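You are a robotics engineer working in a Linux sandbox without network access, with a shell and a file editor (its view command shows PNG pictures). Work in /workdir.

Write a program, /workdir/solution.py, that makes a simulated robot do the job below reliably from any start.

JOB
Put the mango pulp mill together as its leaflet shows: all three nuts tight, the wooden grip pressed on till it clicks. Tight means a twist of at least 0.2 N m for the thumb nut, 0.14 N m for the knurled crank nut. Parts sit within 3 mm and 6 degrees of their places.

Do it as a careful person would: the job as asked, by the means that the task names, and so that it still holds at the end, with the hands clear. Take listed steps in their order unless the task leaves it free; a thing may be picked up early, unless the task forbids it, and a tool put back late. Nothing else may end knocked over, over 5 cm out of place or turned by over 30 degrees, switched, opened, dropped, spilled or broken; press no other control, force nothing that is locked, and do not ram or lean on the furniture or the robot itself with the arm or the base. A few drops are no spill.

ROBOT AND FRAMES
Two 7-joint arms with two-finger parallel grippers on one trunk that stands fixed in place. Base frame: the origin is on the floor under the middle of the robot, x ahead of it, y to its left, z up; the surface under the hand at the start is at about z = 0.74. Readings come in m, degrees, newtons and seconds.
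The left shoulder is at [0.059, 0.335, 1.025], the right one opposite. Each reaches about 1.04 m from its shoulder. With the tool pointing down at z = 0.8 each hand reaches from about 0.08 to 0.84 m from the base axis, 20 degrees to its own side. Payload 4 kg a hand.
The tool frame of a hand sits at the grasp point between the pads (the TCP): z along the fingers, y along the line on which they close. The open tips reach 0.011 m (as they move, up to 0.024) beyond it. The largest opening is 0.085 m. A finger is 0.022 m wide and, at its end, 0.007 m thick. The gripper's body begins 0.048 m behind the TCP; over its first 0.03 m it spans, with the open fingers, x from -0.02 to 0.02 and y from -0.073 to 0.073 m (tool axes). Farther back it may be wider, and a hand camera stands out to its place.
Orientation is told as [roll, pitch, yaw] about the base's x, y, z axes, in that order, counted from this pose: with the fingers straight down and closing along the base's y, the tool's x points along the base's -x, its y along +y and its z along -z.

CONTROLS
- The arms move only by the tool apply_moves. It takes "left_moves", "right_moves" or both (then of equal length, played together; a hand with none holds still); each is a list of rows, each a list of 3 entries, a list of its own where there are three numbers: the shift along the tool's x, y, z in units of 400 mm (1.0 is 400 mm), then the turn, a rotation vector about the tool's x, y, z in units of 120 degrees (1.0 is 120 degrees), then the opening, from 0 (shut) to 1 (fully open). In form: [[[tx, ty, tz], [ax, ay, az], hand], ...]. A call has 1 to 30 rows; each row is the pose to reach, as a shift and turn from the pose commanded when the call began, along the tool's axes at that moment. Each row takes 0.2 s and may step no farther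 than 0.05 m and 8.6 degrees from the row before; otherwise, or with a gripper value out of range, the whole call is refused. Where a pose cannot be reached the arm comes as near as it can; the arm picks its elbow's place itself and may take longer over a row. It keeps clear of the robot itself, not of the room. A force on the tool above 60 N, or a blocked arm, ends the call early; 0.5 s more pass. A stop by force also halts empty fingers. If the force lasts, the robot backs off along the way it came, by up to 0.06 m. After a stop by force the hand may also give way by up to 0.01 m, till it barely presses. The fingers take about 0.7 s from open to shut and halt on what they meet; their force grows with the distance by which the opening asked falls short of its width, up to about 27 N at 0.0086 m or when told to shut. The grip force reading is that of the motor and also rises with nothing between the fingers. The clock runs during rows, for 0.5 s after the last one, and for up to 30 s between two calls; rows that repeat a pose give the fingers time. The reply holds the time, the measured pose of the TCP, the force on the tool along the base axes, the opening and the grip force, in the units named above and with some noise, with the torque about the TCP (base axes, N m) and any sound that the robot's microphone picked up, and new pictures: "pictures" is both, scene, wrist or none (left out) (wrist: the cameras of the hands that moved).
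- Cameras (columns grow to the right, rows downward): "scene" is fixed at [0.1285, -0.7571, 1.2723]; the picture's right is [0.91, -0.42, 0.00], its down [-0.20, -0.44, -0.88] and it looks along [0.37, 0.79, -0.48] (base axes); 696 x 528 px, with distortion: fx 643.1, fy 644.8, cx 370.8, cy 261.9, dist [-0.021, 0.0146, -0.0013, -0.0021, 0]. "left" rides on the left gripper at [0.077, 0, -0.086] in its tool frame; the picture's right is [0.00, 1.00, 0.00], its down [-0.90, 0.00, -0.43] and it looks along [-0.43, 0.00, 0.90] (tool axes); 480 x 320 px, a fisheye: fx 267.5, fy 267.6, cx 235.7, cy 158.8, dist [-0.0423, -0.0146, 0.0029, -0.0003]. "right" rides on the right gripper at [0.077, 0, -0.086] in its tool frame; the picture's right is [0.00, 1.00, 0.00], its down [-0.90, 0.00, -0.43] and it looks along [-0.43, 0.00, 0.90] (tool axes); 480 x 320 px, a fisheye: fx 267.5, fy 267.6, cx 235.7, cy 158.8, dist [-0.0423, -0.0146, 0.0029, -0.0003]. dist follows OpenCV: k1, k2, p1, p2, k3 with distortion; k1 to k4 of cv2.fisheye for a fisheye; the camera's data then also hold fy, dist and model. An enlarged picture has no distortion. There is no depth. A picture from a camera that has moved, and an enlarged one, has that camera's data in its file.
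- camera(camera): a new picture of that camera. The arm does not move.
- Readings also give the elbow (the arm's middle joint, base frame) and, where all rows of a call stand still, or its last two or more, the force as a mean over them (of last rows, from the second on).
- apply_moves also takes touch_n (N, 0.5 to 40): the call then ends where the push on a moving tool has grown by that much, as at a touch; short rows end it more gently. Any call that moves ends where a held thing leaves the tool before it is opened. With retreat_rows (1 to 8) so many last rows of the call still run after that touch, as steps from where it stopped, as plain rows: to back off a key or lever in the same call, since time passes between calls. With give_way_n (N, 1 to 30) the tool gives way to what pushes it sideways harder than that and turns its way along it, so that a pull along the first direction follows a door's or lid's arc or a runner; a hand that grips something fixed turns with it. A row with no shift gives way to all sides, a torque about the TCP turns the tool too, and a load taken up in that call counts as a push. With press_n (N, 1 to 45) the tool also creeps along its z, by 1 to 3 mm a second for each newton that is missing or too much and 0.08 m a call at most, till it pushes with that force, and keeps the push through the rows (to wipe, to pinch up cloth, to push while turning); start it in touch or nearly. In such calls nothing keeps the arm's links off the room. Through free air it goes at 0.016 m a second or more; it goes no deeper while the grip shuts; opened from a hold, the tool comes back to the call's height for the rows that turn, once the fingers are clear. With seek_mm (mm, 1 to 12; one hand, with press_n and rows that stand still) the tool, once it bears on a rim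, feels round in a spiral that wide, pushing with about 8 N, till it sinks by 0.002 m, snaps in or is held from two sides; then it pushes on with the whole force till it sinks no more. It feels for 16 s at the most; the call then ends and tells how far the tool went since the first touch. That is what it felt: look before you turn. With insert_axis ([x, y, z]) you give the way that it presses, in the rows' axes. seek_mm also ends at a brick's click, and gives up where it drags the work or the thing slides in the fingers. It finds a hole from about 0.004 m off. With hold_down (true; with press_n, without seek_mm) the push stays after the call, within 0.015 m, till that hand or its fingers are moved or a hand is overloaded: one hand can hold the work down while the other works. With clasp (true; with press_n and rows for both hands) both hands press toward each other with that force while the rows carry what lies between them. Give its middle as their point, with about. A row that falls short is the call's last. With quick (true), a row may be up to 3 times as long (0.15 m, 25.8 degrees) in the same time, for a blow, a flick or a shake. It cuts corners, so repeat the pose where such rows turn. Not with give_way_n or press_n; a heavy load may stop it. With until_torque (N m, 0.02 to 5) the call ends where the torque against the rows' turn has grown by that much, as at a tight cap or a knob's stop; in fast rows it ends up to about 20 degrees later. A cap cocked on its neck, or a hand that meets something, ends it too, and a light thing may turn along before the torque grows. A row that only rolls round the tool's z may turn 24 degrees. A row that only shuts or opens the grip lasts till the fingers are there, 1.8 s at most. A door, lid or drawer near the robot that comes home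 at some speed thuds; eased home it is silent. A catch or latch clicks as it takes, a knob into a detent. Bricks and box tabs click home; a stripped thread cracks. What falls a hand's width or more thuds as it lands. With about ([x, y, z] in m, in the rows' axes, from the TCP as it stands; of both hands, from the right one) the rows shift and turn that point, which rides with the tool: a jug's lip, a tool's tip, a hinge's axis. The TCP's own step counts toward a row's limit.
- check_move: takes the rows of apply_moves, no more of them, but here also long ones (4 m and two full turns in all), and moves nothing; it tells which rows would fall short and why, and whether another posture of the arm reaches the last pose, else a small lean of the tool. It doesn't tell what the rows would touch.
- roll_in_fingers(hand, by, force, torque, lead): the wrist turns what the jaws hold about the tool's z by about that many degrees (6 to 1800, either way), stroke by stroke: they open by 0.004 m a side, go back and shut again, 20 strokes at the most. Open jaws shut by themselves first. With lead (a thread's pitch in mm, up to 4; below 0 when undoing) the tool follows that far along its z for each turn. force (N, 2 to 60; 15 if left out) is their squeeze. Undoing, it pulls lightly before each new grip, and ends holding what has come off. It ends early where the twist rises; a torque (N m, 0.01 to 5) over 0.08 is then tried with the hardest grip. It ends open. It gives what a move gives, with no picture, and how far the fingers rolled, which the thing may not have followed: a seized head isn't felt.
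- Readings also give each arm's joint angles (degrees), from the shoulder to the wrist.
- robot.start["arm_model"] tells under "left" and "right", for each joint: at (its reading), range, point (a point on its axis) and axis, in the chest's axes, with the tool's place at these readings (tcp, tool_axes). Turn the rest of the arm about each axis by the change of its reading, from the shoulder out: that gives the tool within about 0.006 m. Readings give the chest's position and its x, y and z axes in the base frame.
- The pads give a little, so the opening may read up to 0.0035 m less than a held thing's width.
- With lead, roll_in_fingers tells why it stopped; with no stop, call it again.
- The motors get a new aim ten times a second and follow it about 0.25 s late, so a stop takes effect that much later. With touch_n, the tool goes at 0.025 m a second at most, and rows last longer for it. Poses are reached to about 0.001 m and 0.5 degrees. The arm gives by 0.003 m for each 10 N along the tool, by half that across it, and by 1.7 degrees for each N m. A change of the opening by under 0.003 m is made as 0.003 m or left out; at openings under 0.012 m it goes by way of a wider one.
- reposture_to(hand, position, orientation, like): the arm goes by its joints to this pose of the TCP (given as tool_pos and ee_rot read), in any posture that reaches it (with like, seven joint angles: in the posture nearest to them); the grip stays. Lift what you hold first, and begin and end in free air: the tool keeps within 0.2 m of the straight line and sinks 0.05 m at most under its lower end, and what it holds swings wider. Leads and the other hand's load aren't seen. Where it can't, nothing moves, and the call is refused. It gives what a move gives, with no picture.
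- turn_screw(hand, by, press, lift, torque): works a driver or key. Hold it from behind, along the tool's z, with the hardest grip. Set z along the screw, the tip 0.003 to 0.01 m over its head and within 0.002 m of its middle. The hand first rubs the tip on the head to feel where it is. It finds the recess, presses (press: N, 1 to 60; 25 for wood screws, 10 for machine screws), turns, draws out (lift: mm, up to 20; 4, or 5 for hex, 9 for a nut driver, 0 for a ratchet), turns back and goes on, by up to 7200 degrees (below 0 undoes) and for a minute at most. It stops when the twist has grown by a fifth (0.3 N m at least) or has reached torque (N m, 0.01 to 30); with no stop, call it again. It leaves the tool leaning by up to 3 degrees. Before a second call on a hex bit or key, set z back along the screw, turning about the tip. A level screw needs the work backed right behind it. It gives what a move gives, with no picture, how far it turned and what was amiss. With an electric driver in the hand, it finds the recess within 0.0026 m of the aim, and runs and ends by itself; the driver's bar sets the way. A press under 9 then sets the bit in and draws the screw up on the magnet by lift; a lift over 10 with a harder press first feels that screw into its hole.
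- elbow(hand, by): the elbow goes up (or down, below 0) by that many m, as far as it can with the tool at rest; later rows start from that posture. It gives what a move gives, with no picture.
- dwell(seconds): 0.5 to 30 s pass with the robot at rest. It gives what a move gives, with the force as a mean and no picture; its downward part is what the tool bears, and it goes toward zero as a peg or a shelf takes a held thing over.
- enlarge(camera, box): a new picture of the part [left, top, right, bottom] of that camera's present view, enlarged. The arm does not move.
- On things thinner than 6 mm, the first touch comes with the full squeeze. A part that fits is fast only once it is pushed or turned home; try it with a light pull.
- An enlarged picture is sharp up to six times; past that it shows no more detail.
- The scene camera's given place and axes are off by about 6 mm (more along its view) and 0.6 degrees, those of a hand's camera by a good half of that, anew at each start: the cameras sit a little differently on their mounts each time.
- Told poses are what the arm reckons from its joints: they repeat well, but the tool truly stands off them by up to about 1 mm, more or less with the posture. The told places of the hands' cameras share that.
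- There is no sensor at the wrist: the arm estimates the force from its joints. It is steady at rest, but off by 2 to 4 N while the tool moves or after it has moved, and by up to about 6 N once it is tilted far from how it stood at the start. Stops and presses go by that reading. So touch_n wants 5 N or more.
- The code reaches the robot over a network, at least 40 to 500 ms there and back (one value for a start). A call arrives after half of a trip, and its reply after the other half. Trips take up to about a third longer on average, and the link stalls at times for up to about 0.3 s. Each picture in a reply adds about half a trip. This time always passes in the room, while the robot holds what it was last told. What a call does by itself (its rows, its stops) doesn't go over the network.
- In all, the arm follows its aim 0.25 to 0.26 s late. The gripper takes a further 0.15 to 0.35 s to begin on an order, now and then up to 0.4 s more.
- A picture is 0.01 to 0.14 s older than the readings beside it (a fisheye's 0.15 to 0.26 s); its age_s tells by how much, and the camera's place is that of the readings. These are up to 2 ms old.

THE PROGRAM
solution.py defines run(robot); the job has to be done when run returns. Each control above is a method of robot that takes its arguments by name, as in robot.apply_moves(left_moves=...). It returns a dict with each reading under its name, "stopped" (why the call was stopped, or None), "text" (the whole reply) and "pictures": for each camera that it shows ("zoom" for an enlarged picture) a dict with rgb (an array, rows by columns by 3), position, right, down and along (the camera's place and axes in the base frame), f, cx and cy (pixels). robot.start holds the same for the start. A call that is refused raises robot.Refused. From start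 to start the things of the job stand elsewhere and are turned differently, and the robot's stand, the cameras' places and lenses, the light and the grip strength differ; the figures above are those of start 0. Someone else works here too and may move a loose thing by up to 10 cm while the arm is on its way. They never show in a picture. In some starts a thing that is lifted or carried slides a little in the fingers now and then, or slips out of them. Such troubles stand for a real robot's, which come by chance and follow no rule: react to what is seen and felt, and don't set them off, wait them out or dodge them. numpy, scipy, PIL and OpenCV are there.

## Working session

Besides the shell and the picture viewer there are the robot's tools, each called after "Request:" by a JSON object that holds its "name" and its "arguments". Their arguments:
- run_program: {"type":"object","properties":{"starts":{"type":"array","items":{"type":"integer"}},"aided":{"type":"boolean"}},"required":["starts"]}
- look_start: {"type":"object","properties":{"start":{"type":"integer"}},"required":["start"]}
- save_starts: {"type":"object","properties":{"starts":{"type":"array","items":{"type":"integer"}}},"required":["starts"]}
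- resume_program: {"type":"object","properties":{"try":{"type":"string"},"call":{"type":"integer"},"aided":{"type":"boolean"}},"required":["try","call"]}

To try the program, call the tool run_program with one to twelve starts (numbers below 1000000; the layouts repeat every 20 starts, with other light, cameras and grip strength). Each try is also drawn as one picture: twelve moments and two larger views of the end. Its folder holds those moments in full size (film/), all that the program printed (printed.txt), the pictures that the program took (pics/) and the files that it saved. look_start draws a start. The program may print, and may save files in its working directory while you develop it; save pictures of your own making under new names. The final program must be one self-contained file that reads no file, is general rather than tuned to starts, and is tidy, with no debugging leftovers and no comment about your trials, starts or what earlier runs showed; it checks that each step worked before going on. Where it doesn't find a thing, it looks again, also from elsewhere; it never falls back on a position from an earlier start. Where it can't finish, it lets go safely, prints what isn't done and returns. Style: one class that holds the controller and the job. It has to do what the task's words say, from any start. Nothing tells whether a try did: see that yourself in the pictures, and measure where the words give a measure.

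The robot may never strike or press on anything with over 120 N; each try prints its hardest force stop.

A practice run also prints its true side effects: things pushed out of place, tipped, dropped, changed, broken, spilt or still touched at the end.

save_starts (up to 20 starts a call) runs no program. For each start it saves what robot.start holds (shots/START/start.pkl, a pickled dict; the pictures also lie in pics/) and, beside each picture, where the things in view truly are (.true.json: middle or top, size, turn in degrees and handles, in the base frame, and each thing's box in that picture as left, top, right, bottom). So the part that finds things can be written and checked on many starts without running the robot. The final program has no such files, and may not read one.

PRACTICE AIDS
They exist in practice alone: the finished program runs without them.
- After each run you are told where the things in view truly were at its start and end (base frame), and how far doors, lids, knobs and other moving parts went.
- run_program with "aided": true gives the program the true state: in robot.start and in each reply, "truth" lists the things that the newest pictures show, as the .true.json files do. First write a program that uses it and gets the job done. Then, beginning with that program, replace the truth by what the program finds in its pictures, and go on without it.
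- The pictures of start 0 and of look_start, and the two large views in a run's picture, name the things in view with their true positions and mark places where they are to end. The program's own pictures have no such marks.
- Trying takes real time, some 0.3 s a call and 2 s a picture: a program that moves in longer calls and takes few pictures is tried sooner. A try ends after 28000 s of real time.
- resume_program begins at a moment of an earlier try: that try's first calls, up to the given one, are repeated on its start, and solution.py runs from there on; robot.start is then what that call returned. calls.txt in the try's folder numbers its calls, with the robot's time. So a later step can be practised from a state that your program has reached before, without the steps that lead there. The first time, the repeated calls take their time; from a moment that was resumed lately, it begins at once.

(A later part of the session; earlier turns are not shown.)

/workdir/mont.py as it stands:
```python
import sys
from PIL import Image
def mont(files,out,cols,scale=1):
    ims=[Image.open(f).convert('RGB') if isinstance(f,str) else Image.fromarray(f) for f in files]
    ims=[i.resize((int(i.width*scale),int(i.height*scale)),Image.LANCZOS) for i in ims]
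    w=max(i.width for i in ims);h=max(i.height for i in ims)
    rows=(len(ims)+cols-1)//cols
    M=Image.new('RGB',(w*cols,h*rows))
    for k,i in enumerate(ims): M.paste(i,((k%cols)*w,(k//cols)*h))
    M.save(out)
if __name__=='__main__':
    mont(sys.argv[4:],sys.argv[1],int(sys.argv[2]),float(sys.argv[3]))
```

```bash
cd /workdir && for s in 13 2 18; do echo "=== $s"; grep -n -B7 -A18 -m1 '!!!' runs/017_start$s/log.txt | grep -v "FIT\|TRUE \(pulp\|mill [hbc]\|sieve\|shaft\|knurled\|crank\)" | cut -c1-220; done; echo; echo == 1; grep -n -B22 -A25 -m1 '!!!' runs/017_start1/log.txt | grep -v "TRUE \(mill [hbcp]\|sieve\|shaft\|knurled\|crank\|thumb\)" | cut -c1-250
```

```text
=== 13
150-  #89 t158 l apply  (430.9 86.5 860.0 | 0.2 0.0 34.8) F [0.5, -0.9, 0.8] Mz -0.08 w 32.0 j7 80
151-  #90 t161 l apply {'touch_n': 9} (430.5 86.3 805.1 | 0.2 0.0 34.9) F [-0.4, -0.8, 1.1] Mz -0.03 w 32.0 j7 75
152-  #91 t163 l apply  (430.7 86.3 805.1 | -0.2 -0.3 34.9) F [0.8, -0.8, 0.9] Mz -0.03 w 12.1 j7 75
153-  #92 t164 l apply  (431.4 86.1 986.8 | -0.3 -0.2 35.3) F [1.7, -0.3, -0.1] Mz -0.18 w 0.0 j7 87 heard: thud stopped in row 6 (left hand): the held thing left the tool; the commanded pose is now the measured one KEY 
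154-  #93 t166 r dwell {'seconds': 0.8} (400.1 -289.9 1069.7 | 0.2 0.3 -15.1) F [-0.1, -0.6, 0.7] Mz 0.11 w 85.0 j7 160
155:!!! mount_paddle Lost the paddle slipped out of the hand
160-  TRUE mill paddle [0.404, 0.224, 0.768] yaw 99.0 tilt 108 [0.726, 0.811]
164-  TRUE thumb nut [0.275, -0.243, 0.753] yaw -87.0 tilt 0 [0.744, 0.762]
165-  TRUE thumb nut [0.279, -0.313, 0.753] yaw -87.0 tilt 0 [0.744, 0.762]
171-MOUNT_PADDLE
172-TAKE paddle
173-SURVEY paddle
=== 2
277-  #156 t285 r apply  (424.7 -281.4 791.5 | -0.1 0.0 -34.7) F [1.0, -0.6, 0.6] Mz 0.1 w 46.4 j7 107
278-  #157 t287 r apply {'touch_n': 9} (424.6 -280.6 771.7 | -0.1 0.0 -35.3) F [0.7, -1.2, 0.7] Mz 0.0 w 46.4 j7 104
279-  #158 t288 r apply  (424.7 -280.6 771.6 | -0.1 0.0 -35.3) F [0.4, -1.5, 1.2] Mz 0.02 w 26.9 j7 104
280-  #159 t290 r apply  (425.0 -280.9 913.0 | 0.0 -0.1 -35.2) F [2.4, -0.1, -2.3] Mz -0.11 w 0.0 j7 118 stopped in row 5 (right hand): the held thing left the tool; the commanded pose is now the measured one
281-  #160 t291 r dwell {'seconds': 0.8} (425.1 -280.9 913.0 | -0.1 0.0 -35.3) F [1.7, -0.1, -1.6] Mz -0.07 w 0.0 j7 118
282:!!! mount_thumb_nut Lost the thumb nut slipped out of the hand
287-  TRUE mill paddle [0.556, 0.013, 0.896] yaw -6.0 tilt 0 [0.853, 0.939]
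291-  TRUE thumb nut [0.417, -0.211, 0.753] yaw -84.0 tilt 0 [0.744, 0.762]
292-  TRUE thumb nut [0.425, -0.281, 0.753] yaw -87.0 tilt 0 [0.744, 0.762]
297-  TRUE ripe mango bottle [0.635, -0.66, 0.814] yaw -40.0 tilt 0 [0.74, 0.888]
298-MOUNT_THUMB_NUT
299-TAKE thumb nut
300-  #163 t295 r apply  (424.4 -280.6 982.8 | 0.0 -0.1 -35.3) F [-0.4, -2.1, -1.9] Mz -0.12 w 46.4 j7 123
=== 18
257-  #139 t290 r apply  (339.7 -218.7 790.6 | 0.1 -0.2 -34.7) F [1.1, 0.7, 0.7] Mz 0.33 w 46.3 j7 92
258-  #140 t292 r apply {'touch_n': 9} (339.8 -217.7 771.7 | 0.1 -0.2 -35.2) F [-0.8, 1.3, -0.2] Mz 0.17 w 46.3 j7 90
259-  #141 t294 r apply  (339.8 -217.8 771.8 | 0.1 -0.2 -35.2) F [-0.6, 1.2, 0.2] Mz 0.17 w 26.4 j7 90
260-  #142 t295 r apply  (340.4 -217.2 924.3 | -0.0 -0.4 -35.0) F [0.4, 0.4, -1.9] Mz 0.2 w 0.0 j7 112 stopped in row 5 (right hand): the held thing left the tool; the commanded pose is now the measured one
261-  #143 t297 r dwell {'seconds': 0.8} (340.7 -217.3 924.3 | -0.1 -0.3 -35.1) F [-0.1, 0.9, -1.8] Mz 0.06 w 0.0 j7 112
262:!!! mount_thumb_nut Lost the thumb nut slipped out of the hand
267-  TRUE mill paddle [0.392, 0.02, 0.896] yaw -32.0 tilt 0 [0.853, 0.939]
271-  TRUE thumb nut [0.345, -0.148, 0.753] yaw -95.0 tilt 0 [0.744, 0.762]
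272-  TRUE thumb nut [0.338, -0.256, 0.753] yaw 113.0 tilt 180 [0.744, 0.762]
278-MOUNT_THUMB_NUT
279-TAKE thumb nut
280-  #146 t301 r apply  (340.1 -217.1 982.8 | 0.0 -0.3 -35.1) F [-0.3, 0.8, -1.8] Mz 0.1 w 46.3 j7 118

== 1
44-  #27 t38 l apply  (407.6 46.8 826.8 | 0.8 2.6 23.9) F [-2.8, 1.6, 2.7] Mz -0.14 w 57.1 j7 91
45-LOWER left
46-  #28 t39 l apply {'touch_n': 7} (408.0 47.1 826.5 | 0.6 2.7 23.8) F [-2.2, 0.9, 1.5] Mz -0.1 w 57.1 j7 91 stopped in row 4 (left hand): TOUCH
47-  #29 t40 l apply {'touch_n': 7} (408.1 47.0 826.6 | 0.6 2.2 23.8) F [-2.6, 0.8, 0.0] Mz -0.09 w 57.1 j7 91 stopped in row 4 (left hand): TOUCH
48-  #30 t58 l apply {'press_n': 8, 'seek_mm': 3} (402.3 46.8 825.6 | 1.0 2.2 27.9) F [-0.2, -0.4, 8.0] Mz 0.01 w 57.1 j7 87 the left tool went since the first touch: [-0.0059, -0.0001, -0.0012]
49-  #31 t59 l apply {'touch_n': 7} (401.4 47.1 825.4 | 1.1 2.2 27.8) F [-0.2, 0.2, 1.0] Mz -0.05 w 57.1 j7 87 stopped in row 2 (left hand): TOUCH
50-  END False [-6.64, 0.0, 9.89]
51-  #32 t60 l apply  (400.5 47.6 1003.9 | 1.0 2.2 27.8) F [0.4, 0.7, 0.3] Mz -0.02 w 57.1 j7 96
52-  #33 t62 l apply  (407.7 47.1 1003.2 | 1.2 2.7 24.1) F [-2.6, 1.1, 0.9] Mz 0.06 w 57.1 j7 99
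53-  #34 t64 l apply  (408.3 46.5 925.1 | 0.8 2.8 23.6) F [-2.5, 0.8, -0.5] Mz 0.0 w 57.1 j7 97
54-  FIT16 stand (407.6 47.4 740.0 | 0.0 0.0 159.0) d [0.12, 0.03, 0.0] sup 0.82 n 514
55-SEE_HELD left
56-  FIT17 cup (407.7 46.5 863.6 | -0.3 -0.0 -11.5) d [0.12, -0.02, -0.01] sup 0.42 n 227
57-  FIT18 cup (405.9 46.4 867.1 | -0.8 2.6 -11.5) d [-1.69, -0.08, 3.55] sup 0.92 n 221
58-  HELD cup (-0.6 0.1 58.0 | -0.2 -0.2 35.1) world (405.9 46.4 867.1 | -0.8 2.6 -11.5)
59-  TRUE pulp cup [0.407, 0.046, 0.897] yaw -106.0 tilt 3 [0.866, 0.928]
60-  #37 t68 l apply  (407.4 47.3 825.2 | -0.1 0.2 23.6) F [-1.0, 0.4, 5.2] Mz 0.02 w 57.1 j7 88
61-  #38 t69 l apply  (408.2 46.6 825.3 | -0.6 0.0 23.7) F [-3.3, 2.6, 10.7] Mz 0.06 w 57.1 j7 88
62-  #39 t70 l apply  (408.3 46.7 825.3 | -0.6 0.1 24.1) F [-1.9, -0.9, 14.5] Mz -0.02 w 57.1 j7 88
63-  #40 t71 l apply  (408.2 46.9 825.4 | -0.6 0.0 23.8) F [1.3, -1.6, 15.1] Mz -0.23 w 57.1 j7 88
64-  #41 t72 l apply  (407.4 47.7 825.4 | -0.1 0.2 24.1) F [0.1, 1.3, -1.3] Mz 0.05 w 57.1 j7 88 stops so far: 1, the hardest at 60 N stopped in row 3 (left hand): the force on the tool passed its limit at 60 N (the readings are from after the stop);
65-  #42 t74 r dwell {'seconds': 0.8} (399.8 -290.1 1070.2 | -0.2 0.1 -14.9) F [1.2, 1.0, 0.7] Mz 0.02 w 85.3 j7 151 stops so far: 1, the hardest at 60 N
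66:!!! mount_cup Lost the left hand was stopped: stopped in row 3 (left hand): the force on the tool passed its limit at 60 N (the readings are from after the stop); the commanded pose is now the measured one
67-  TRUE pulp mill stand [0.408, 0.047, 0.832] yaw -21.0 tilt 0 [0.74, 0.924]
68-  TRUE pulp cup [0.408, 0.047, 0.797] yaw -105.0 tilt 0 [0.767, 0.826]
79-  TRUE pulp mill leaflet [0.668, 0.103, 0.873] yaw -88.0 tilt 0 [0.74, 1.005]
82-  TRUE ripe mango bottle [0.485, -0.61, 0.814] yaw -40.0 tilt 0 [0.74, 0.888]
83-MOUNT_CUP
84-TAKE cup
85-SURVEY cup
86-  #45 t77 l apply  (408.4 47.2 999.9 | -0.1 0.1 24.0) F [-1.2, -0.3, -0.4] Mz -0.04 w 57.1 j7 98 stops so far: 1, the hardest at 60 N
87-  #46 t80 l apply  (389.6 290.3 1069.4 | -0.2 0.0 15.1) F [0.2, 0.0, -0.6] Mz -0.01 w 57.1 j7 153 stops so far: 1, the hardest at 60 N
88-  SPOT cup (448 412 -0) (312 387 -0) (441 391 -0) (424 402 -0)
89-  FIT19 cup (456.0 404.7 743.7 | 0.0 0.0 0.0) d [0.07, -0.05, -0.27] sup 0.17 n 242
90-  FIT20 cup (303.3 392.6 744.0 | 0.0 0.0 0.0) d [-0.03, -0.18, 0.02] sup 0.18 n 248
91-  FIT21 cup (445.7 389.5 744.5 | 0.0 0.0 0.0) d [-0.18, -0.06, 0.48] sup 0.12 n 244
```

```bash
cd /workdir && sed -n 1,45p runs/017_start1/log.txt | cut -c1-220; echo; echo == 19;  grep -n -B12 -A32 -m1 '!!!' runs/017_start19/log.txt | grep -v "TRUE \(mill [hbp]\|sieve\|shaft\|thumb\|pulp cup\)" | cut -c1-330
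```

```text
ATTEMPT
SET_UP_STAND
  #1 t2 r apply  (399.9 -290.1 1070.2 | -0.2 0.1 -14.9) F [1.0, 0.6, 0.9] Mz -0.05 w 85.3 j7 151
  #3 t5 l apply  (399.6 289.9 1069.5 | -0.1 0.1 14.9) F [-1.3, 1.3, -0.7] Mz -0.06 w 85.3 j7 154
FIND_STAND left
  #5 t8 l apply  (430.0 60.3 1069.7 | 0.1 -0.2 15.0) F [-1.3, 1.6, -1.6] Mz 0.03 w 85.3 j7 115
  SPOT stand (404 48 159)
  FIT1 stand (407.8 47.7 740.0 | 0.0 0.0 158.8) d [-0.09, -0.11, 0.0] sup 0.84 n 792
  FIT2 stand (407.8 47.8 740.0 | 0.0 0.0 158.8) d [0.04, 0.04, 0.0] sup 0.82 n 792
STATE 9 0
ATTEMPT
MOUNT_CUP
TAKE cup
SURVEY cup
  #10 t13 l apply  (389.5 289.6 1069.9 | 0.1 0.1 15.0) F [-0.4, -0.9, -0.9] Mz -0.02 w 85.3 j7 155
  SPOT cup (303 297 -0) (450 407 -0) (439 390 -0) (310 390 -0)
  FIT3 cup (302.8 297.0 744.0 | 0.0 0.0 0.0) d [-0.06, 0.04, 0.03] sup 0.95 n 216
  FIT4 cup (302.8 297.1 744.0 | 0.0 0.0 0.0) d [-0.0, -0.0, 0.0] sup 0.95 n 216
  SPOT hopper (455 423 -0) (444 397 -0)
  FIT5 hopper (455.9 423.5 745.0 | 0.0 0.0 0.0) d [-0.12, -0.23, 1.04] sup 0.75 n 412
  FIT6 hopper (456.3 424.0 744.0 | 0.0 0.0 0.0) d [-0.02, -0.03, 0.0] sup 0.74 n 412
  SPOT sieve (312 423 -0) (470 440 -0) (461 420 -0) (738 33 -0)
  FIT7 sieve (311.4 421.8 745.0 | 0.0 0.0 0.0) d [-0.06, -0.19, 1.01] sup 0.83 n 222
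  FIT8 sieve (311.4 422.2 744.0 | 0.0 0.0 0.0) d [-0.0, 0.01, 0.0] sup 0.84 n 222
  SPOT paddle (431 300 29)
  FIT9 paddle (433.1 300.6 742.5 | 0.0 0.0 30.7) d [-0.08, 0.19, -1.47] sup 0.84 n 468
  FIT10 paddle (432.7 300.5 744.0 | 0.0 0.0 30.7) d [-0.0, -0.01, 0.0] sup 0.84 n 468
  #16 t19 l apply  (303.1 296.5 967.7 | -0.1 0.0 35.3) F [-2.2, 0.9, -0.3] Mz -0.01 w 78.3 j7 140
  #17 t22 l apply  (302.8 296.9 841.6 | -0.1 0.0 34.7) F [-2.4, 1.9, 1.3] Mz 0.13 w 78.3 j7 118
  FIT11 cup (302.3 296.9 743.5 | 0.0 0.0 0.0) d [0.44, 0.3, -0.51] sup 0.79 n 243
  FIT12 cup (302.1 296.7 744.0 | 0.0 0.0 0.0) d [0.06, -0.01, 0.0] sup 0.79 n 243
  #19 t24 l apply  (302.2 297.4 827.1 | -0.1 0.1 35.1) F [-1.7, -3.0, -0.6] Mz 0.03 w 78.3 j7 115
  #20 t25 l apply {'touch_n': 9} (301.6 296.7 811.9 | 0.3 -0.1 35.2) F [-1.6, 1.5, 0.7] Mz 0.07 w 78.3 j7 110
  #21 t27 l apply  (302.0 296.7 812.2 | 0.3 -0.1 35.1) F [-2.0, 1.7, 0.6] Mz 0.02 w 57.5 j7 110
  #22 t29 l apply  (302.1 296.4 1010.9 | 0.3 -0.1 35.1) F [-1.4, -1.5, -1.1] Mz -0.25 w 57.5 j7 143
  #23 t32 l apply  (407.4 47.8 1009.4 | -0.1 -0.0 23.9) F [-1.0, 1.1, 0.9] Mz -0.16 w 57.1 j7 99
  #24 t34 l apply  (407.8 47.8 932.9 | 0.5 -0.1 23.5) F [-1.2, 1.1, 0.9] Mz 0.02 w 57.1 j7 95
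  FIT13 stand (407.5 47.4 740.0 | 0.0 0.0 158.8) d [-0.01, 0.44, 0.0] sup 0.85 n 531
SEE_HELD left
  FIT14 cup (409.1 49.0 864.7 | 0.4 0.1 -11.6) d [1.52, 0.61, 0.01] sup 0.28 n 222
  FIT15 cup (410.1 48.8 871.4 | 1.2 -2.5 -11.6) d [2.5, 0.39, 6.74] sup 0.43 n 227
  HELD cup (-2.4 -0.6 61.5 | -0.7 -2.7 35.1) world (410.1 48.8 871.4 | 1.2 -2.5 -11.6)
  TRUE pulp cup [0.408, 0.048, 0.904] yaw -106.0 tilt 1 [0.875, 0.934]
  #27 t38 l apply  (407.6 46.8 826.8 | 0.8 2.6 23.9) F [-2.8, 1.6, 2.7] Mz -0.14 w 57.1 j7 91
LOWER left

== 19
402-  TRUE knurled crank nut [0.35, 0.025, 0.971] yaw -122.0 tilt 0 [0.963, 0.98]
403-  FIT101 stud (349.4 24.1 939.9 | 0.0 0.0 169.3) d [-0.11, 0.15, 0.0] sup 0.86 n 49
404-  #224 t722 r apply  (350.0 23.7 973.6 | -0.4 2.4 -60.1) F [0.8, 0.3, 1.0] Mz 0.3 w 21.6 j7 32
405-LOWER right
406-  #225 t725 r apply {'touch_n': 7} (349.9 24.2 968.0 | -0.4 2.4 -60.1) F [0.5, 0.1, 2.0] Mz 0.29 w 21.6 j7 32 stopped in row 9 (right hand): TOUCH
407-  END True [-0.09, 0.5, 1.7]
408-  #226 t731 l apply  (400.4 340.3 1069.8 | 0.1 -0.2 -145.1) F [1.2, -0.7, 1.6] Mz -0.11 w 30.8 j7 -39
409-  #227 t733 l apply  (399.4 339.9 1069.6 | 0.3 0.1 -95.1) F [0.1, 0.4, 1.5] Mz -0.08 w 30.8 j7 -88
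410-  #228 t736 l apply  (368.0 220.7 1060.8 | -1.4 -75.1 -94.4) F [2.5, -1.5, -0.4] Mz -0.69 w 30.8 j7 -45
411-  #229 t738 l apply  (368.4 203.1 1019.2 | 2.5 -73.4 -97.0) F [0.0, -0.2, 1.1] Mz -0.27 w 30.8 j7 -37 the left upper arm leant on something, up to 110 N hardest press of base, trunk or arm so far: 107 N stops so far: 1 stopped in row 4 (left hand): the arm was blocked (upper arm on something outside); the commanded pose is n
412-  #230 t739 l apply  (368.4 203.1 1019.3 | 2.5 -73.3 -97.0) F [0.0, -0.1, 1.2] Mz -0.26 w 30.8 j7 -37 hardest press of base, trunk or arm so far: 107 N stops so far: 1
413-  #231 t742 l apply  (365.6 183.5 978.6 | 4.4 -73.1 -99.7) F [0.4, -0.8, 1.1] Mz -0.34 w 30.8 j7 -30 the left upper arm leant on something, up to 73 N hardest press of base, trunk or arm so far: 107 N stops so far: 2 stopped in row 7 (left hand): the arm was blocked (upper arm on something outside); the commanded pose is now
414:!!! mount_crank_nut Lost the left hand was stopped: stopped in row 7 (left hand): the arm was blocked (upper arm on something outside); the commanded pose is now the measured one
415-  TRUE pulp mill stand [0.35, 0.024, 0.832] yaw 169.0 tilt 0 [0.74, 0.924]
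422-  TRUE mill crank [0.352, 0.049, 0.933] yaw 85.0 tilt 7 [0.913, 0.952]
425-  TRUE knurled crank nut [0.348, 0.026, 0.948] yaw -123.0 tilt 2 [0.939, 0.956]
426-  TRUE crank grip [0.333, -0.294, 0.761] yaw -98.0 tilt 0 [0.744, 0.778]
428-  TRUE mill crank tray [0.38, -0.215, 0.754] yaw -98.0 tilt 0 [0.74, 0.768]
429-  TRUE pulp mill leaflet [0.705, -0.006, 0.873] yaw -94.0 tilt 0 [0.74, 1.005]
430-MOUNT_CRANK_NUT
431-TAKE crank nut
432-SURVEY crank nut
433-  #234 t745 r apply  (349.9 23.9 1000.6 | -0.9 2.3 -60.1) F [1.6, 0.7, -1.2] Mz 0.2 w 21.6 j7 34 hardest press of base, trunk or arm so far: 107 N stops so far: 2
434-  #235 t748 r apply  (389.6 -290.1 1069.7 | 0.0 -0.1 -15.1) F [0.1, 1.2, -1.0] Mz 0.17 w 21.6 j7 100 hardest press of base, trunk or arm so far: 107 N stops so far: 2
435-  SPOT crank nut (569 -359 -0) (581 -442 -0) (565 -428 -0) (625 -634 -0)
436-  FIT102 sleeve (563.0 -359.4 744.0 | 0.0 0.0 0.0) d [0.05, 0.21, 0.04] sup 0.25 n 135
437-  FIT103 crank nut (572.1 -364.4 744.1 | 0.0 0.0 0.0) d [0.79, -0.3, 0.15] sup 0.29 n 84
438-  FIT104 grip (564.9 -367.5 743.8 | 0.0 0.0 0.0) d [-0.01, -0.1, -0.2] sup 0.26 n 111
439-  FIT105 sleeve (575.6 -435.8 744.2 | 0.0 0.0 0.0) d [-0.0, 0.55, 0.18] sup 0.28 n 133
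440-  FIT106 crank nut (572.5 -433.8 743.7 | 0.0 0.0 0.0) d [-0.5, -0.05, -0.33] sup 0.20 n 83
441-  FIT107 grip (589.0 -446.3 743.5 | 0.0 0.0 0.0) d [-0.12, -0.28, -0.45] sup 0.23 n 111
442-  FIT108 sleeve (573.2 -434.5 743.8 | 0.0 0.0 0.0) d [-0.02, 0.53, -0.22] sup 0.28 n 133
443-  FIT109 crank nut (568.2 -431.4 744.1 | 0.0 0.0 0.0) d [0.11, -0.23, 0.07] sup 0.25 n 83
444-  FIT110 grip (567.7 -429.2 743.4 | 0.0 0.0 0.0) d [0.26, 0.1, -0.56] sup 0.32 n 112
445-  FIT111 sleeve (620.3 -625.3 743.8 | 0.0 0.0 0.0) d [-0.13, -0.14, -0.21] sup 0.21 n 131
446-  FIT112 crank nut (627.8 -632.5 743.9 | 0.0 0.0 0.0) d [-0.3, 0.32, -0.09] sup 0.20 n 83
```

```bash
cd /workdir && ls runs/017_start19 | grep -v "^fit\|^wide" | tr '\n' ' '; ls runs/017_start19/film; python3 mont.py v/a.png 2 1 runs/017_start19/s_*trouble.jpg runs/017_start19/film/*1[01]*; grep -n "elbow" runs/017_start19/calls.txt | head -3; sed -n 226,233p runs/017_start19/calls.txt | cut -c1-300
```

```text
calls.txt film film.png log.txt pics printed.txt s_0008.jpg s_0031.jpg s_0049.jpg s_0066.jpg s_0084.jpg s_0112.jpg s_0135.jpg s_0158.jpg s_0185.jpg s_0204.jpg s_0232_trouble.jpg s_0284_trouble.jpg solution.py state_0009_0.pkl state_0032_1.pkl state_0050_2.pkl state_0067_3.pkl state_0085_4.pkl state_0113_5.pkl state_0136_6.pkl state_0159_7.pkl state_0186_8.pkl state_0205_9.pkl 00_0s.png
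01_25s.png
02_50s.png
03_75s.png
04_99s.png
05_129s.png
06_168s.png
07_213s.png
08_319s.png
09_538s.png
10_725s.png
11_814s.png
226 730.8 s apply_moves
227 733.1 s apply_moves
228 736.1 s apply_moves
229 738.2 s apply_moves
230 739.2 s apply_moves
231 741.7 s apply_moves
232 743.3 s dwell
233 743.4 s camera
```

View /workdir/v/a.png

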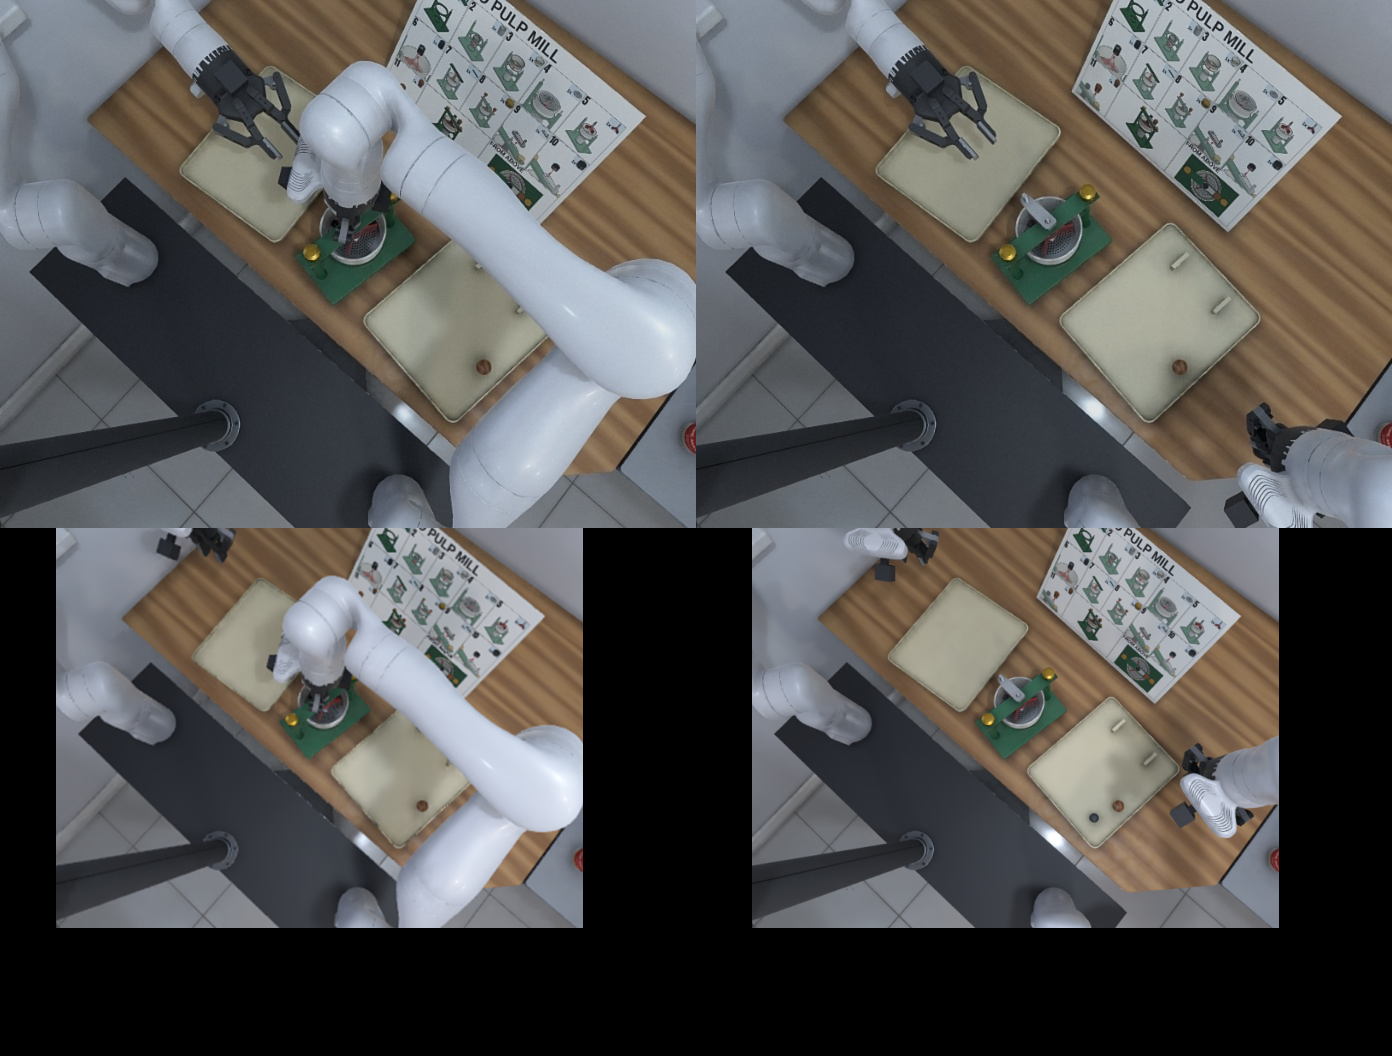

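```bash
cd /workdir && ls shots | tr '\n' ' '; ls shots/19 shots/19/pics; python3 mont.py v/a.png 5 0.5 $(for s in $(seq 0 19); do ls shots/$s/pics/*scene.png; done)
```

```text
0 1 10 11 12 13 14 15 16 17 18 19 2 3 4 5 6 7 8 9 shots/19:
pics
start.pkl

shots/19/pics:
000_left.json
000_left.png
000_left.true.json
000_right.json
000_right.png
000_right.true.json
000_scene.json
000_scene.png
000_scene.true.json
```

View /workdir/v/a.png

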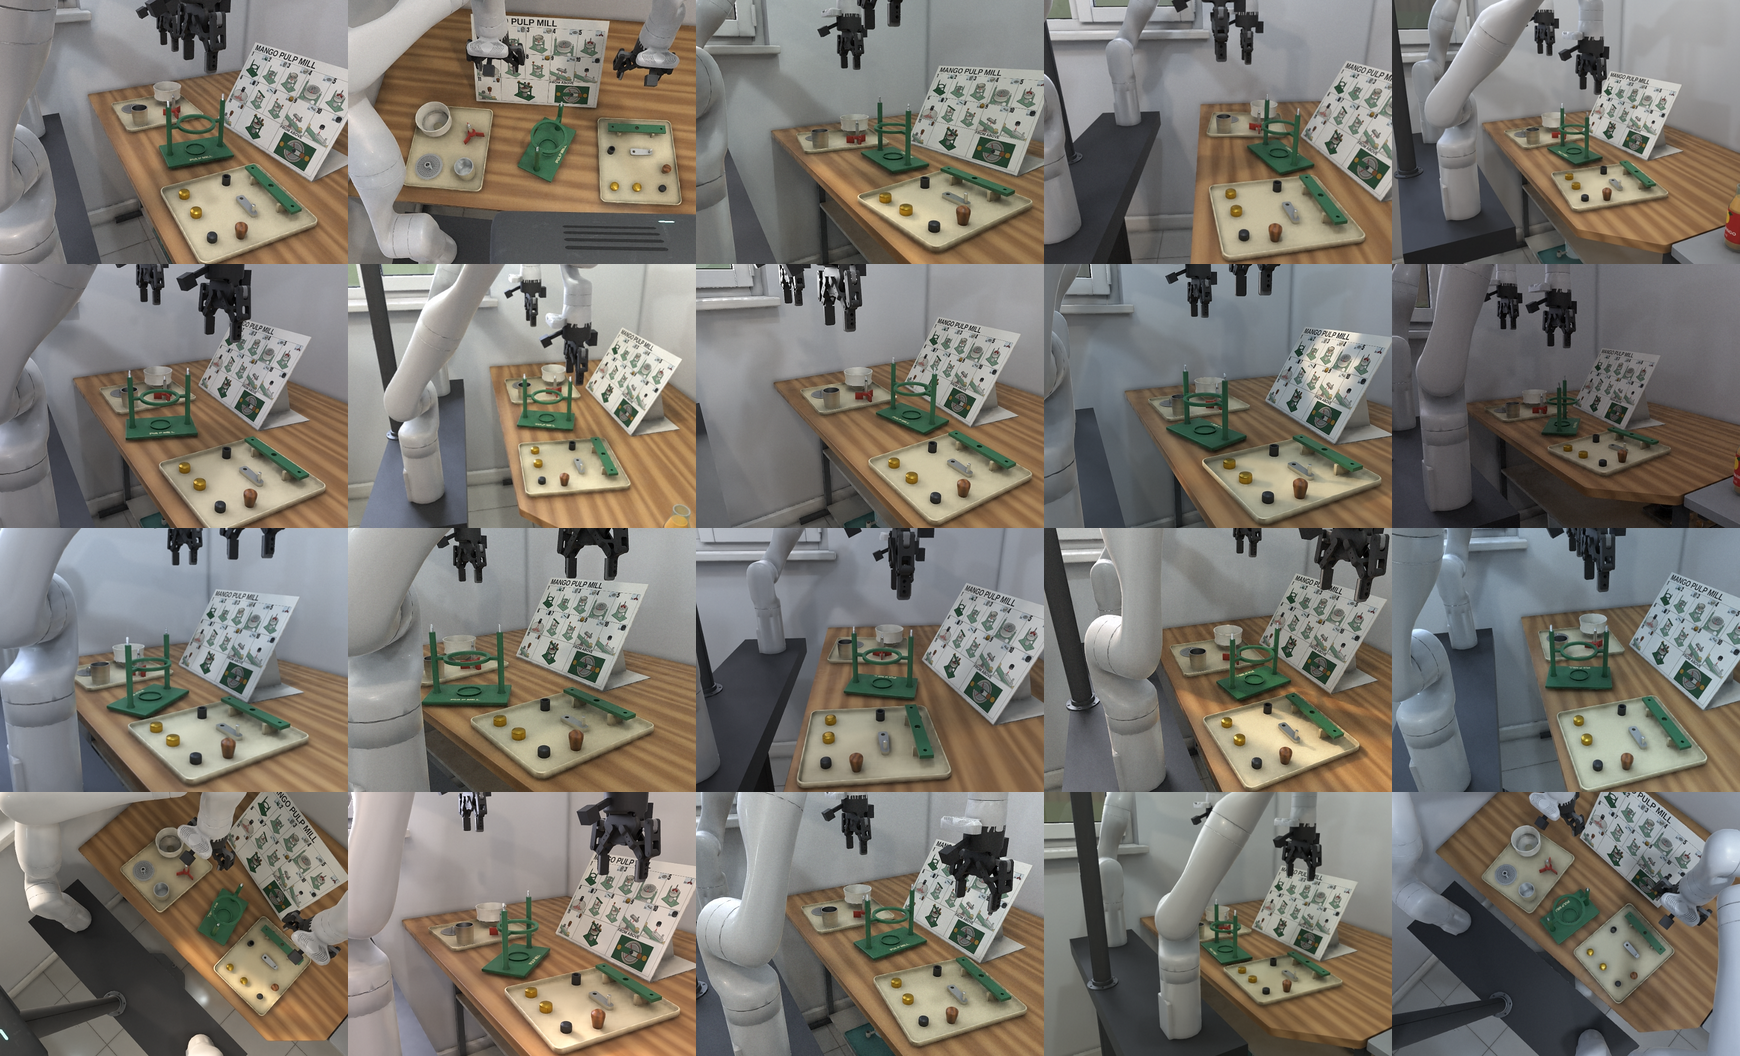

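```bash
cd /workdir && ls runs; cat dev/x6.py dev/x7.py | cut -c1-220; grep -h "^REL" runs/01[0-6]*/log.txt runs/01[0-6]*/printed.txt 2>/dev/null | cut -c1-200 | head -40
```

```text
002_start0
003_start0
004_start0
005_start0
006_start0
006_start12
006_start9
007_start0
008_start0
009_start0
010_start0
011_start0
012_start0
013_start0
014_start0
015_start0
016_start0
017_start1
017_start10
017_start13
017_start16
017_start18
017_start19
017_start2
017_start3
017_start4
017_start7
017_start8
017_start9
def rel(j,tag):
    j.call('dwell',seconds=0.6); T={t['name']:t for t in j.truth}
    y=lambda n:T[n]['yaw'] if n in T else np.nan
    log('REL',tag,'crank',y('mill crank'),'paddle',y('mill paddle'),'nut',y('knurled crank nut'),'crank-paddle',wrap(y('mill crank')-y('mill paddle'),60),'nut-paddle',wrap(y('knurled crank nut')-y('mill paddle')),'Mz',j.
def turn(j,a,**k):
    T=j.tool(RIGHT); n=int(abs(a)/1.5)+1
    return j.play(RIGHT,[Pose(T.p,Pose.upright((0,0,0),a*(i+1)/n).R@T.R) for i in range(n)],**k)
def run(robot):
    j=load_state(robot,STATE); _N[0]=313; rel(j,'start')
    j.set_opening(LEFT,0); rel(j,'fork shut'); j.set_opening(RIGHT,0); rel(j,'gripped')
    for k in range(5): turn(j,3); rel(j,'ccw')
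    for k in range(8):
        turn(j,-3); rel(j,'cw')
def rel(j,tag):
    j.call('dwell',seconds=0.6); T={t['name']:t for t in j.truth}
    y=lambda n:T[n]['yaw'] if n in T else np.nan
    log('REL',tag,'crank',y('mill crank'),'paddle',y('mill paddle'),'nut',y('knurled crank nut'),'crank-paddle',wrap(y('mill crank')-y('mill paddle'),60),'nut-paddle',wrap(y('knurled crank nut')-y('mill paddle')),'Mz',j.
def turn(j,a,**k):
    T=j.tool(RIGHT); n=int(abs(a)/1.5)+1
    return j.play(RIGHT,[Pose(T.p,Pose.upright((0,0,0),a*(i+1)/n).R@T.R) for i in range(n)],**k)

def arc(j,hand,c,a,**k):
    T=j.tool(hand); n=int(abs(a)/1.0)+1; A=Pose(c)
    return j.play(hand,[A@Pose.upright((0,0,0),a*(i+1)/n)@A.inv()@T for i in range(n)],**k)
def run(robot):
    j=load_state(robot,STATE); _N[0]=313; j.held[RIGHT]=None; c=j.stand.p
    r=j.call('roll_in_fingers',hand=RIGHT,by=120,lead=1.0,torque=0.3); rel(j,'0.3'); j.opening[RIGHT]=36
    j.move(RIGHT,j.tool(RIGHT).shifted(110*UP),stride=25)
    # blade pushed by the right hand while the left holds the pin
    j.set_opening(LEFT,0); rel(j,'fork shut')
    b=-81; B=Pose.tool(c+polar(27,b,135),b,32).nudged([0,0,-tip_reach(10),0,0,0]); j.opening[RIGHT]=14
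    j.move(RIGHT,Pose(B([0,0,-150]),B.R)); j.move(RIGHT,B.nudged([0,0,-30,0,0,0]),stride=20,rest=2); j.settle(RIGHT,B.nudged([0,0,-30,0,0,0]),1); j.move(RIGHT,B,stride=3,touch_n=8); shot(j,'s_b',X=j.stand([0,0,170]),size
    for k in range(6): arc(j,RIGHT,c,4); rel(j,'push'); log('RF',j.force(RIGHT))
    arc(j,RIGHT,c,-6); j.move(RIGHT,j.tool(RIGHT).nudged([0,0,-150,0,0,0]),stride=15); rel(j,'out')
    j.set_opening(LEFT,30); j.move(LEFT,j.tool(LEFT).shifted(polar(150,113)),stride=15); rel(j,'free')
    psi=[t['yaw'] for t in j.truth if t['name']=='mill crank'][0]
    j.opening[RIGHT]=24; G=Pose.tool(c+polar(50,psi,189+tip_reach(8)),psi-180); j.travel(RIGHT,G.shifted(30*UP),1050); j.settle(RIGHT,G.shifted(30*UP)); j.move(RIGHT,G.shifted(3*UP),stride=4,touch_n=8); j.set_opening(RIG
    for F in (10,20,30):
        j.play(RIGHT,[j.tool(RIGHT)]*8,press_n=F); arc(j,RIGHT,c,-12,press_n=F); rel(j,f'pressed {F}'); truth(j,'sieve','hopper','stand')
REL start crank 110.0 paddle -82.0 nut -172.0 crank-paddle 12.0 nut-paddle -90.0 Mz 0.01 LF [-1.8, 1.8, 2.7]
REL fork shut crank 111.0 paddle -80.0 nut -170.0 crank-paddle 11.0 nut-paddle -90.0 Mz 0.01 LF [-1.8, 1.9, 2.7]
REL gripped crank 111.0 paddle -81.0 nut -171.0 crank-paddle 12.0 nut-paddle -90.0 Mz 0.01 LF [-1.6, 1.7, 2.6]
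REL ccw crank 112.0 paddle -79.0 nut -168.0 crank-paddle 11.0 nut-paddle -89.0 Mz -0.11 LF [-4.3, 1.0, 2.2]
REL ccw crank 112.0 paddle -79.0 nut -165.0 crank-paddle 11.0 nut-paddle -86.0 Mz -0.16 LF [-4.5, 1.5, 2.2]
REL ccw crank 112.0 paddle -79.0 nut -163.0 crank-paddle 11.0 nut-paddle -84.0 Mz -0.07 LF [-4.4, 1.0, 2.3]
REL ccw crank 112.0 paddle -79.0 nut -160.0 crank-paddle 11.0 nut-paddle -81.0 Mz -0.16 LF [-4.2, 1.0, 2.3]
REL ccw crank 112.0 paddle -79.0 nut -157.0 crank-paddle 11.0 nut-paddle -78.0 Mz -0.11 LF [-4.1, 0.9, 2.3]
REL cw crank 110.0 paddle -81.0 nut -159.0 crank-paddle 11.0 nut-paddle -78.0 Mz 0.18 LF [0.7, 2.2, 2.0]
REL cw crank 109.0 paddle -82.0 nut -162.0 crank-paddle 11.0 nut-paddle -80.0 Mz 0.11 LF [0.9, 2.2, 1.9]
REL cw crank 109.0 paddle -82.0 nut -165.0 crank-paddle 11.0 nut-paddle -83.0 Mz 0.23 LF [1.6, 2.0, 1.9]
REL cw crank 109.0 paddle -82.0 nut -168.0 crank-paddle 11.0 nut-paddle -86.0 Mz 0.21 LF [1.6, 1.9, 2.0]
REL cw crank 109.0 paddle -82.0 nut -171.0 crank-paddle 11.0 nut-paddle -89.0 Mz 0.16 LF [1.7, 1.9, 2.0]
REL cw crank 109.0 paddle -82.0 nut -173.0 crank-paddle 11.0 nut-paddle -91.0 Mz 0.19 LF [1.8, 1.9, 1.9]
REL cw crank 109.0 paddle -83.0 nut -176.0 crank-paddle 12.0 nut-paddle -93.0 Mz 0.19 LF [2.1, 1.7, 2.0]
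REL cw crank 109.0 paddle -83.0 nut -179.0 crank-paddle 12.0 nut-paddle -96.0 Mz 0.08 LF [2.2, 1.6, 2.0]
REL 0.3 crank 109.0 paddle -82.0 nut 156.0 crank-paddle 11.0 nut-paddle -122.0 Mz 0.1 LF [-1.5, 1.3, 2.1]
REL fork shut crank 111.0 paddle -80.0 nut 158.0 crank-paddle 11.0 nut-paddle -122.0 Mz -0.01 LF [-1.4, 1.3, 2.0]
```

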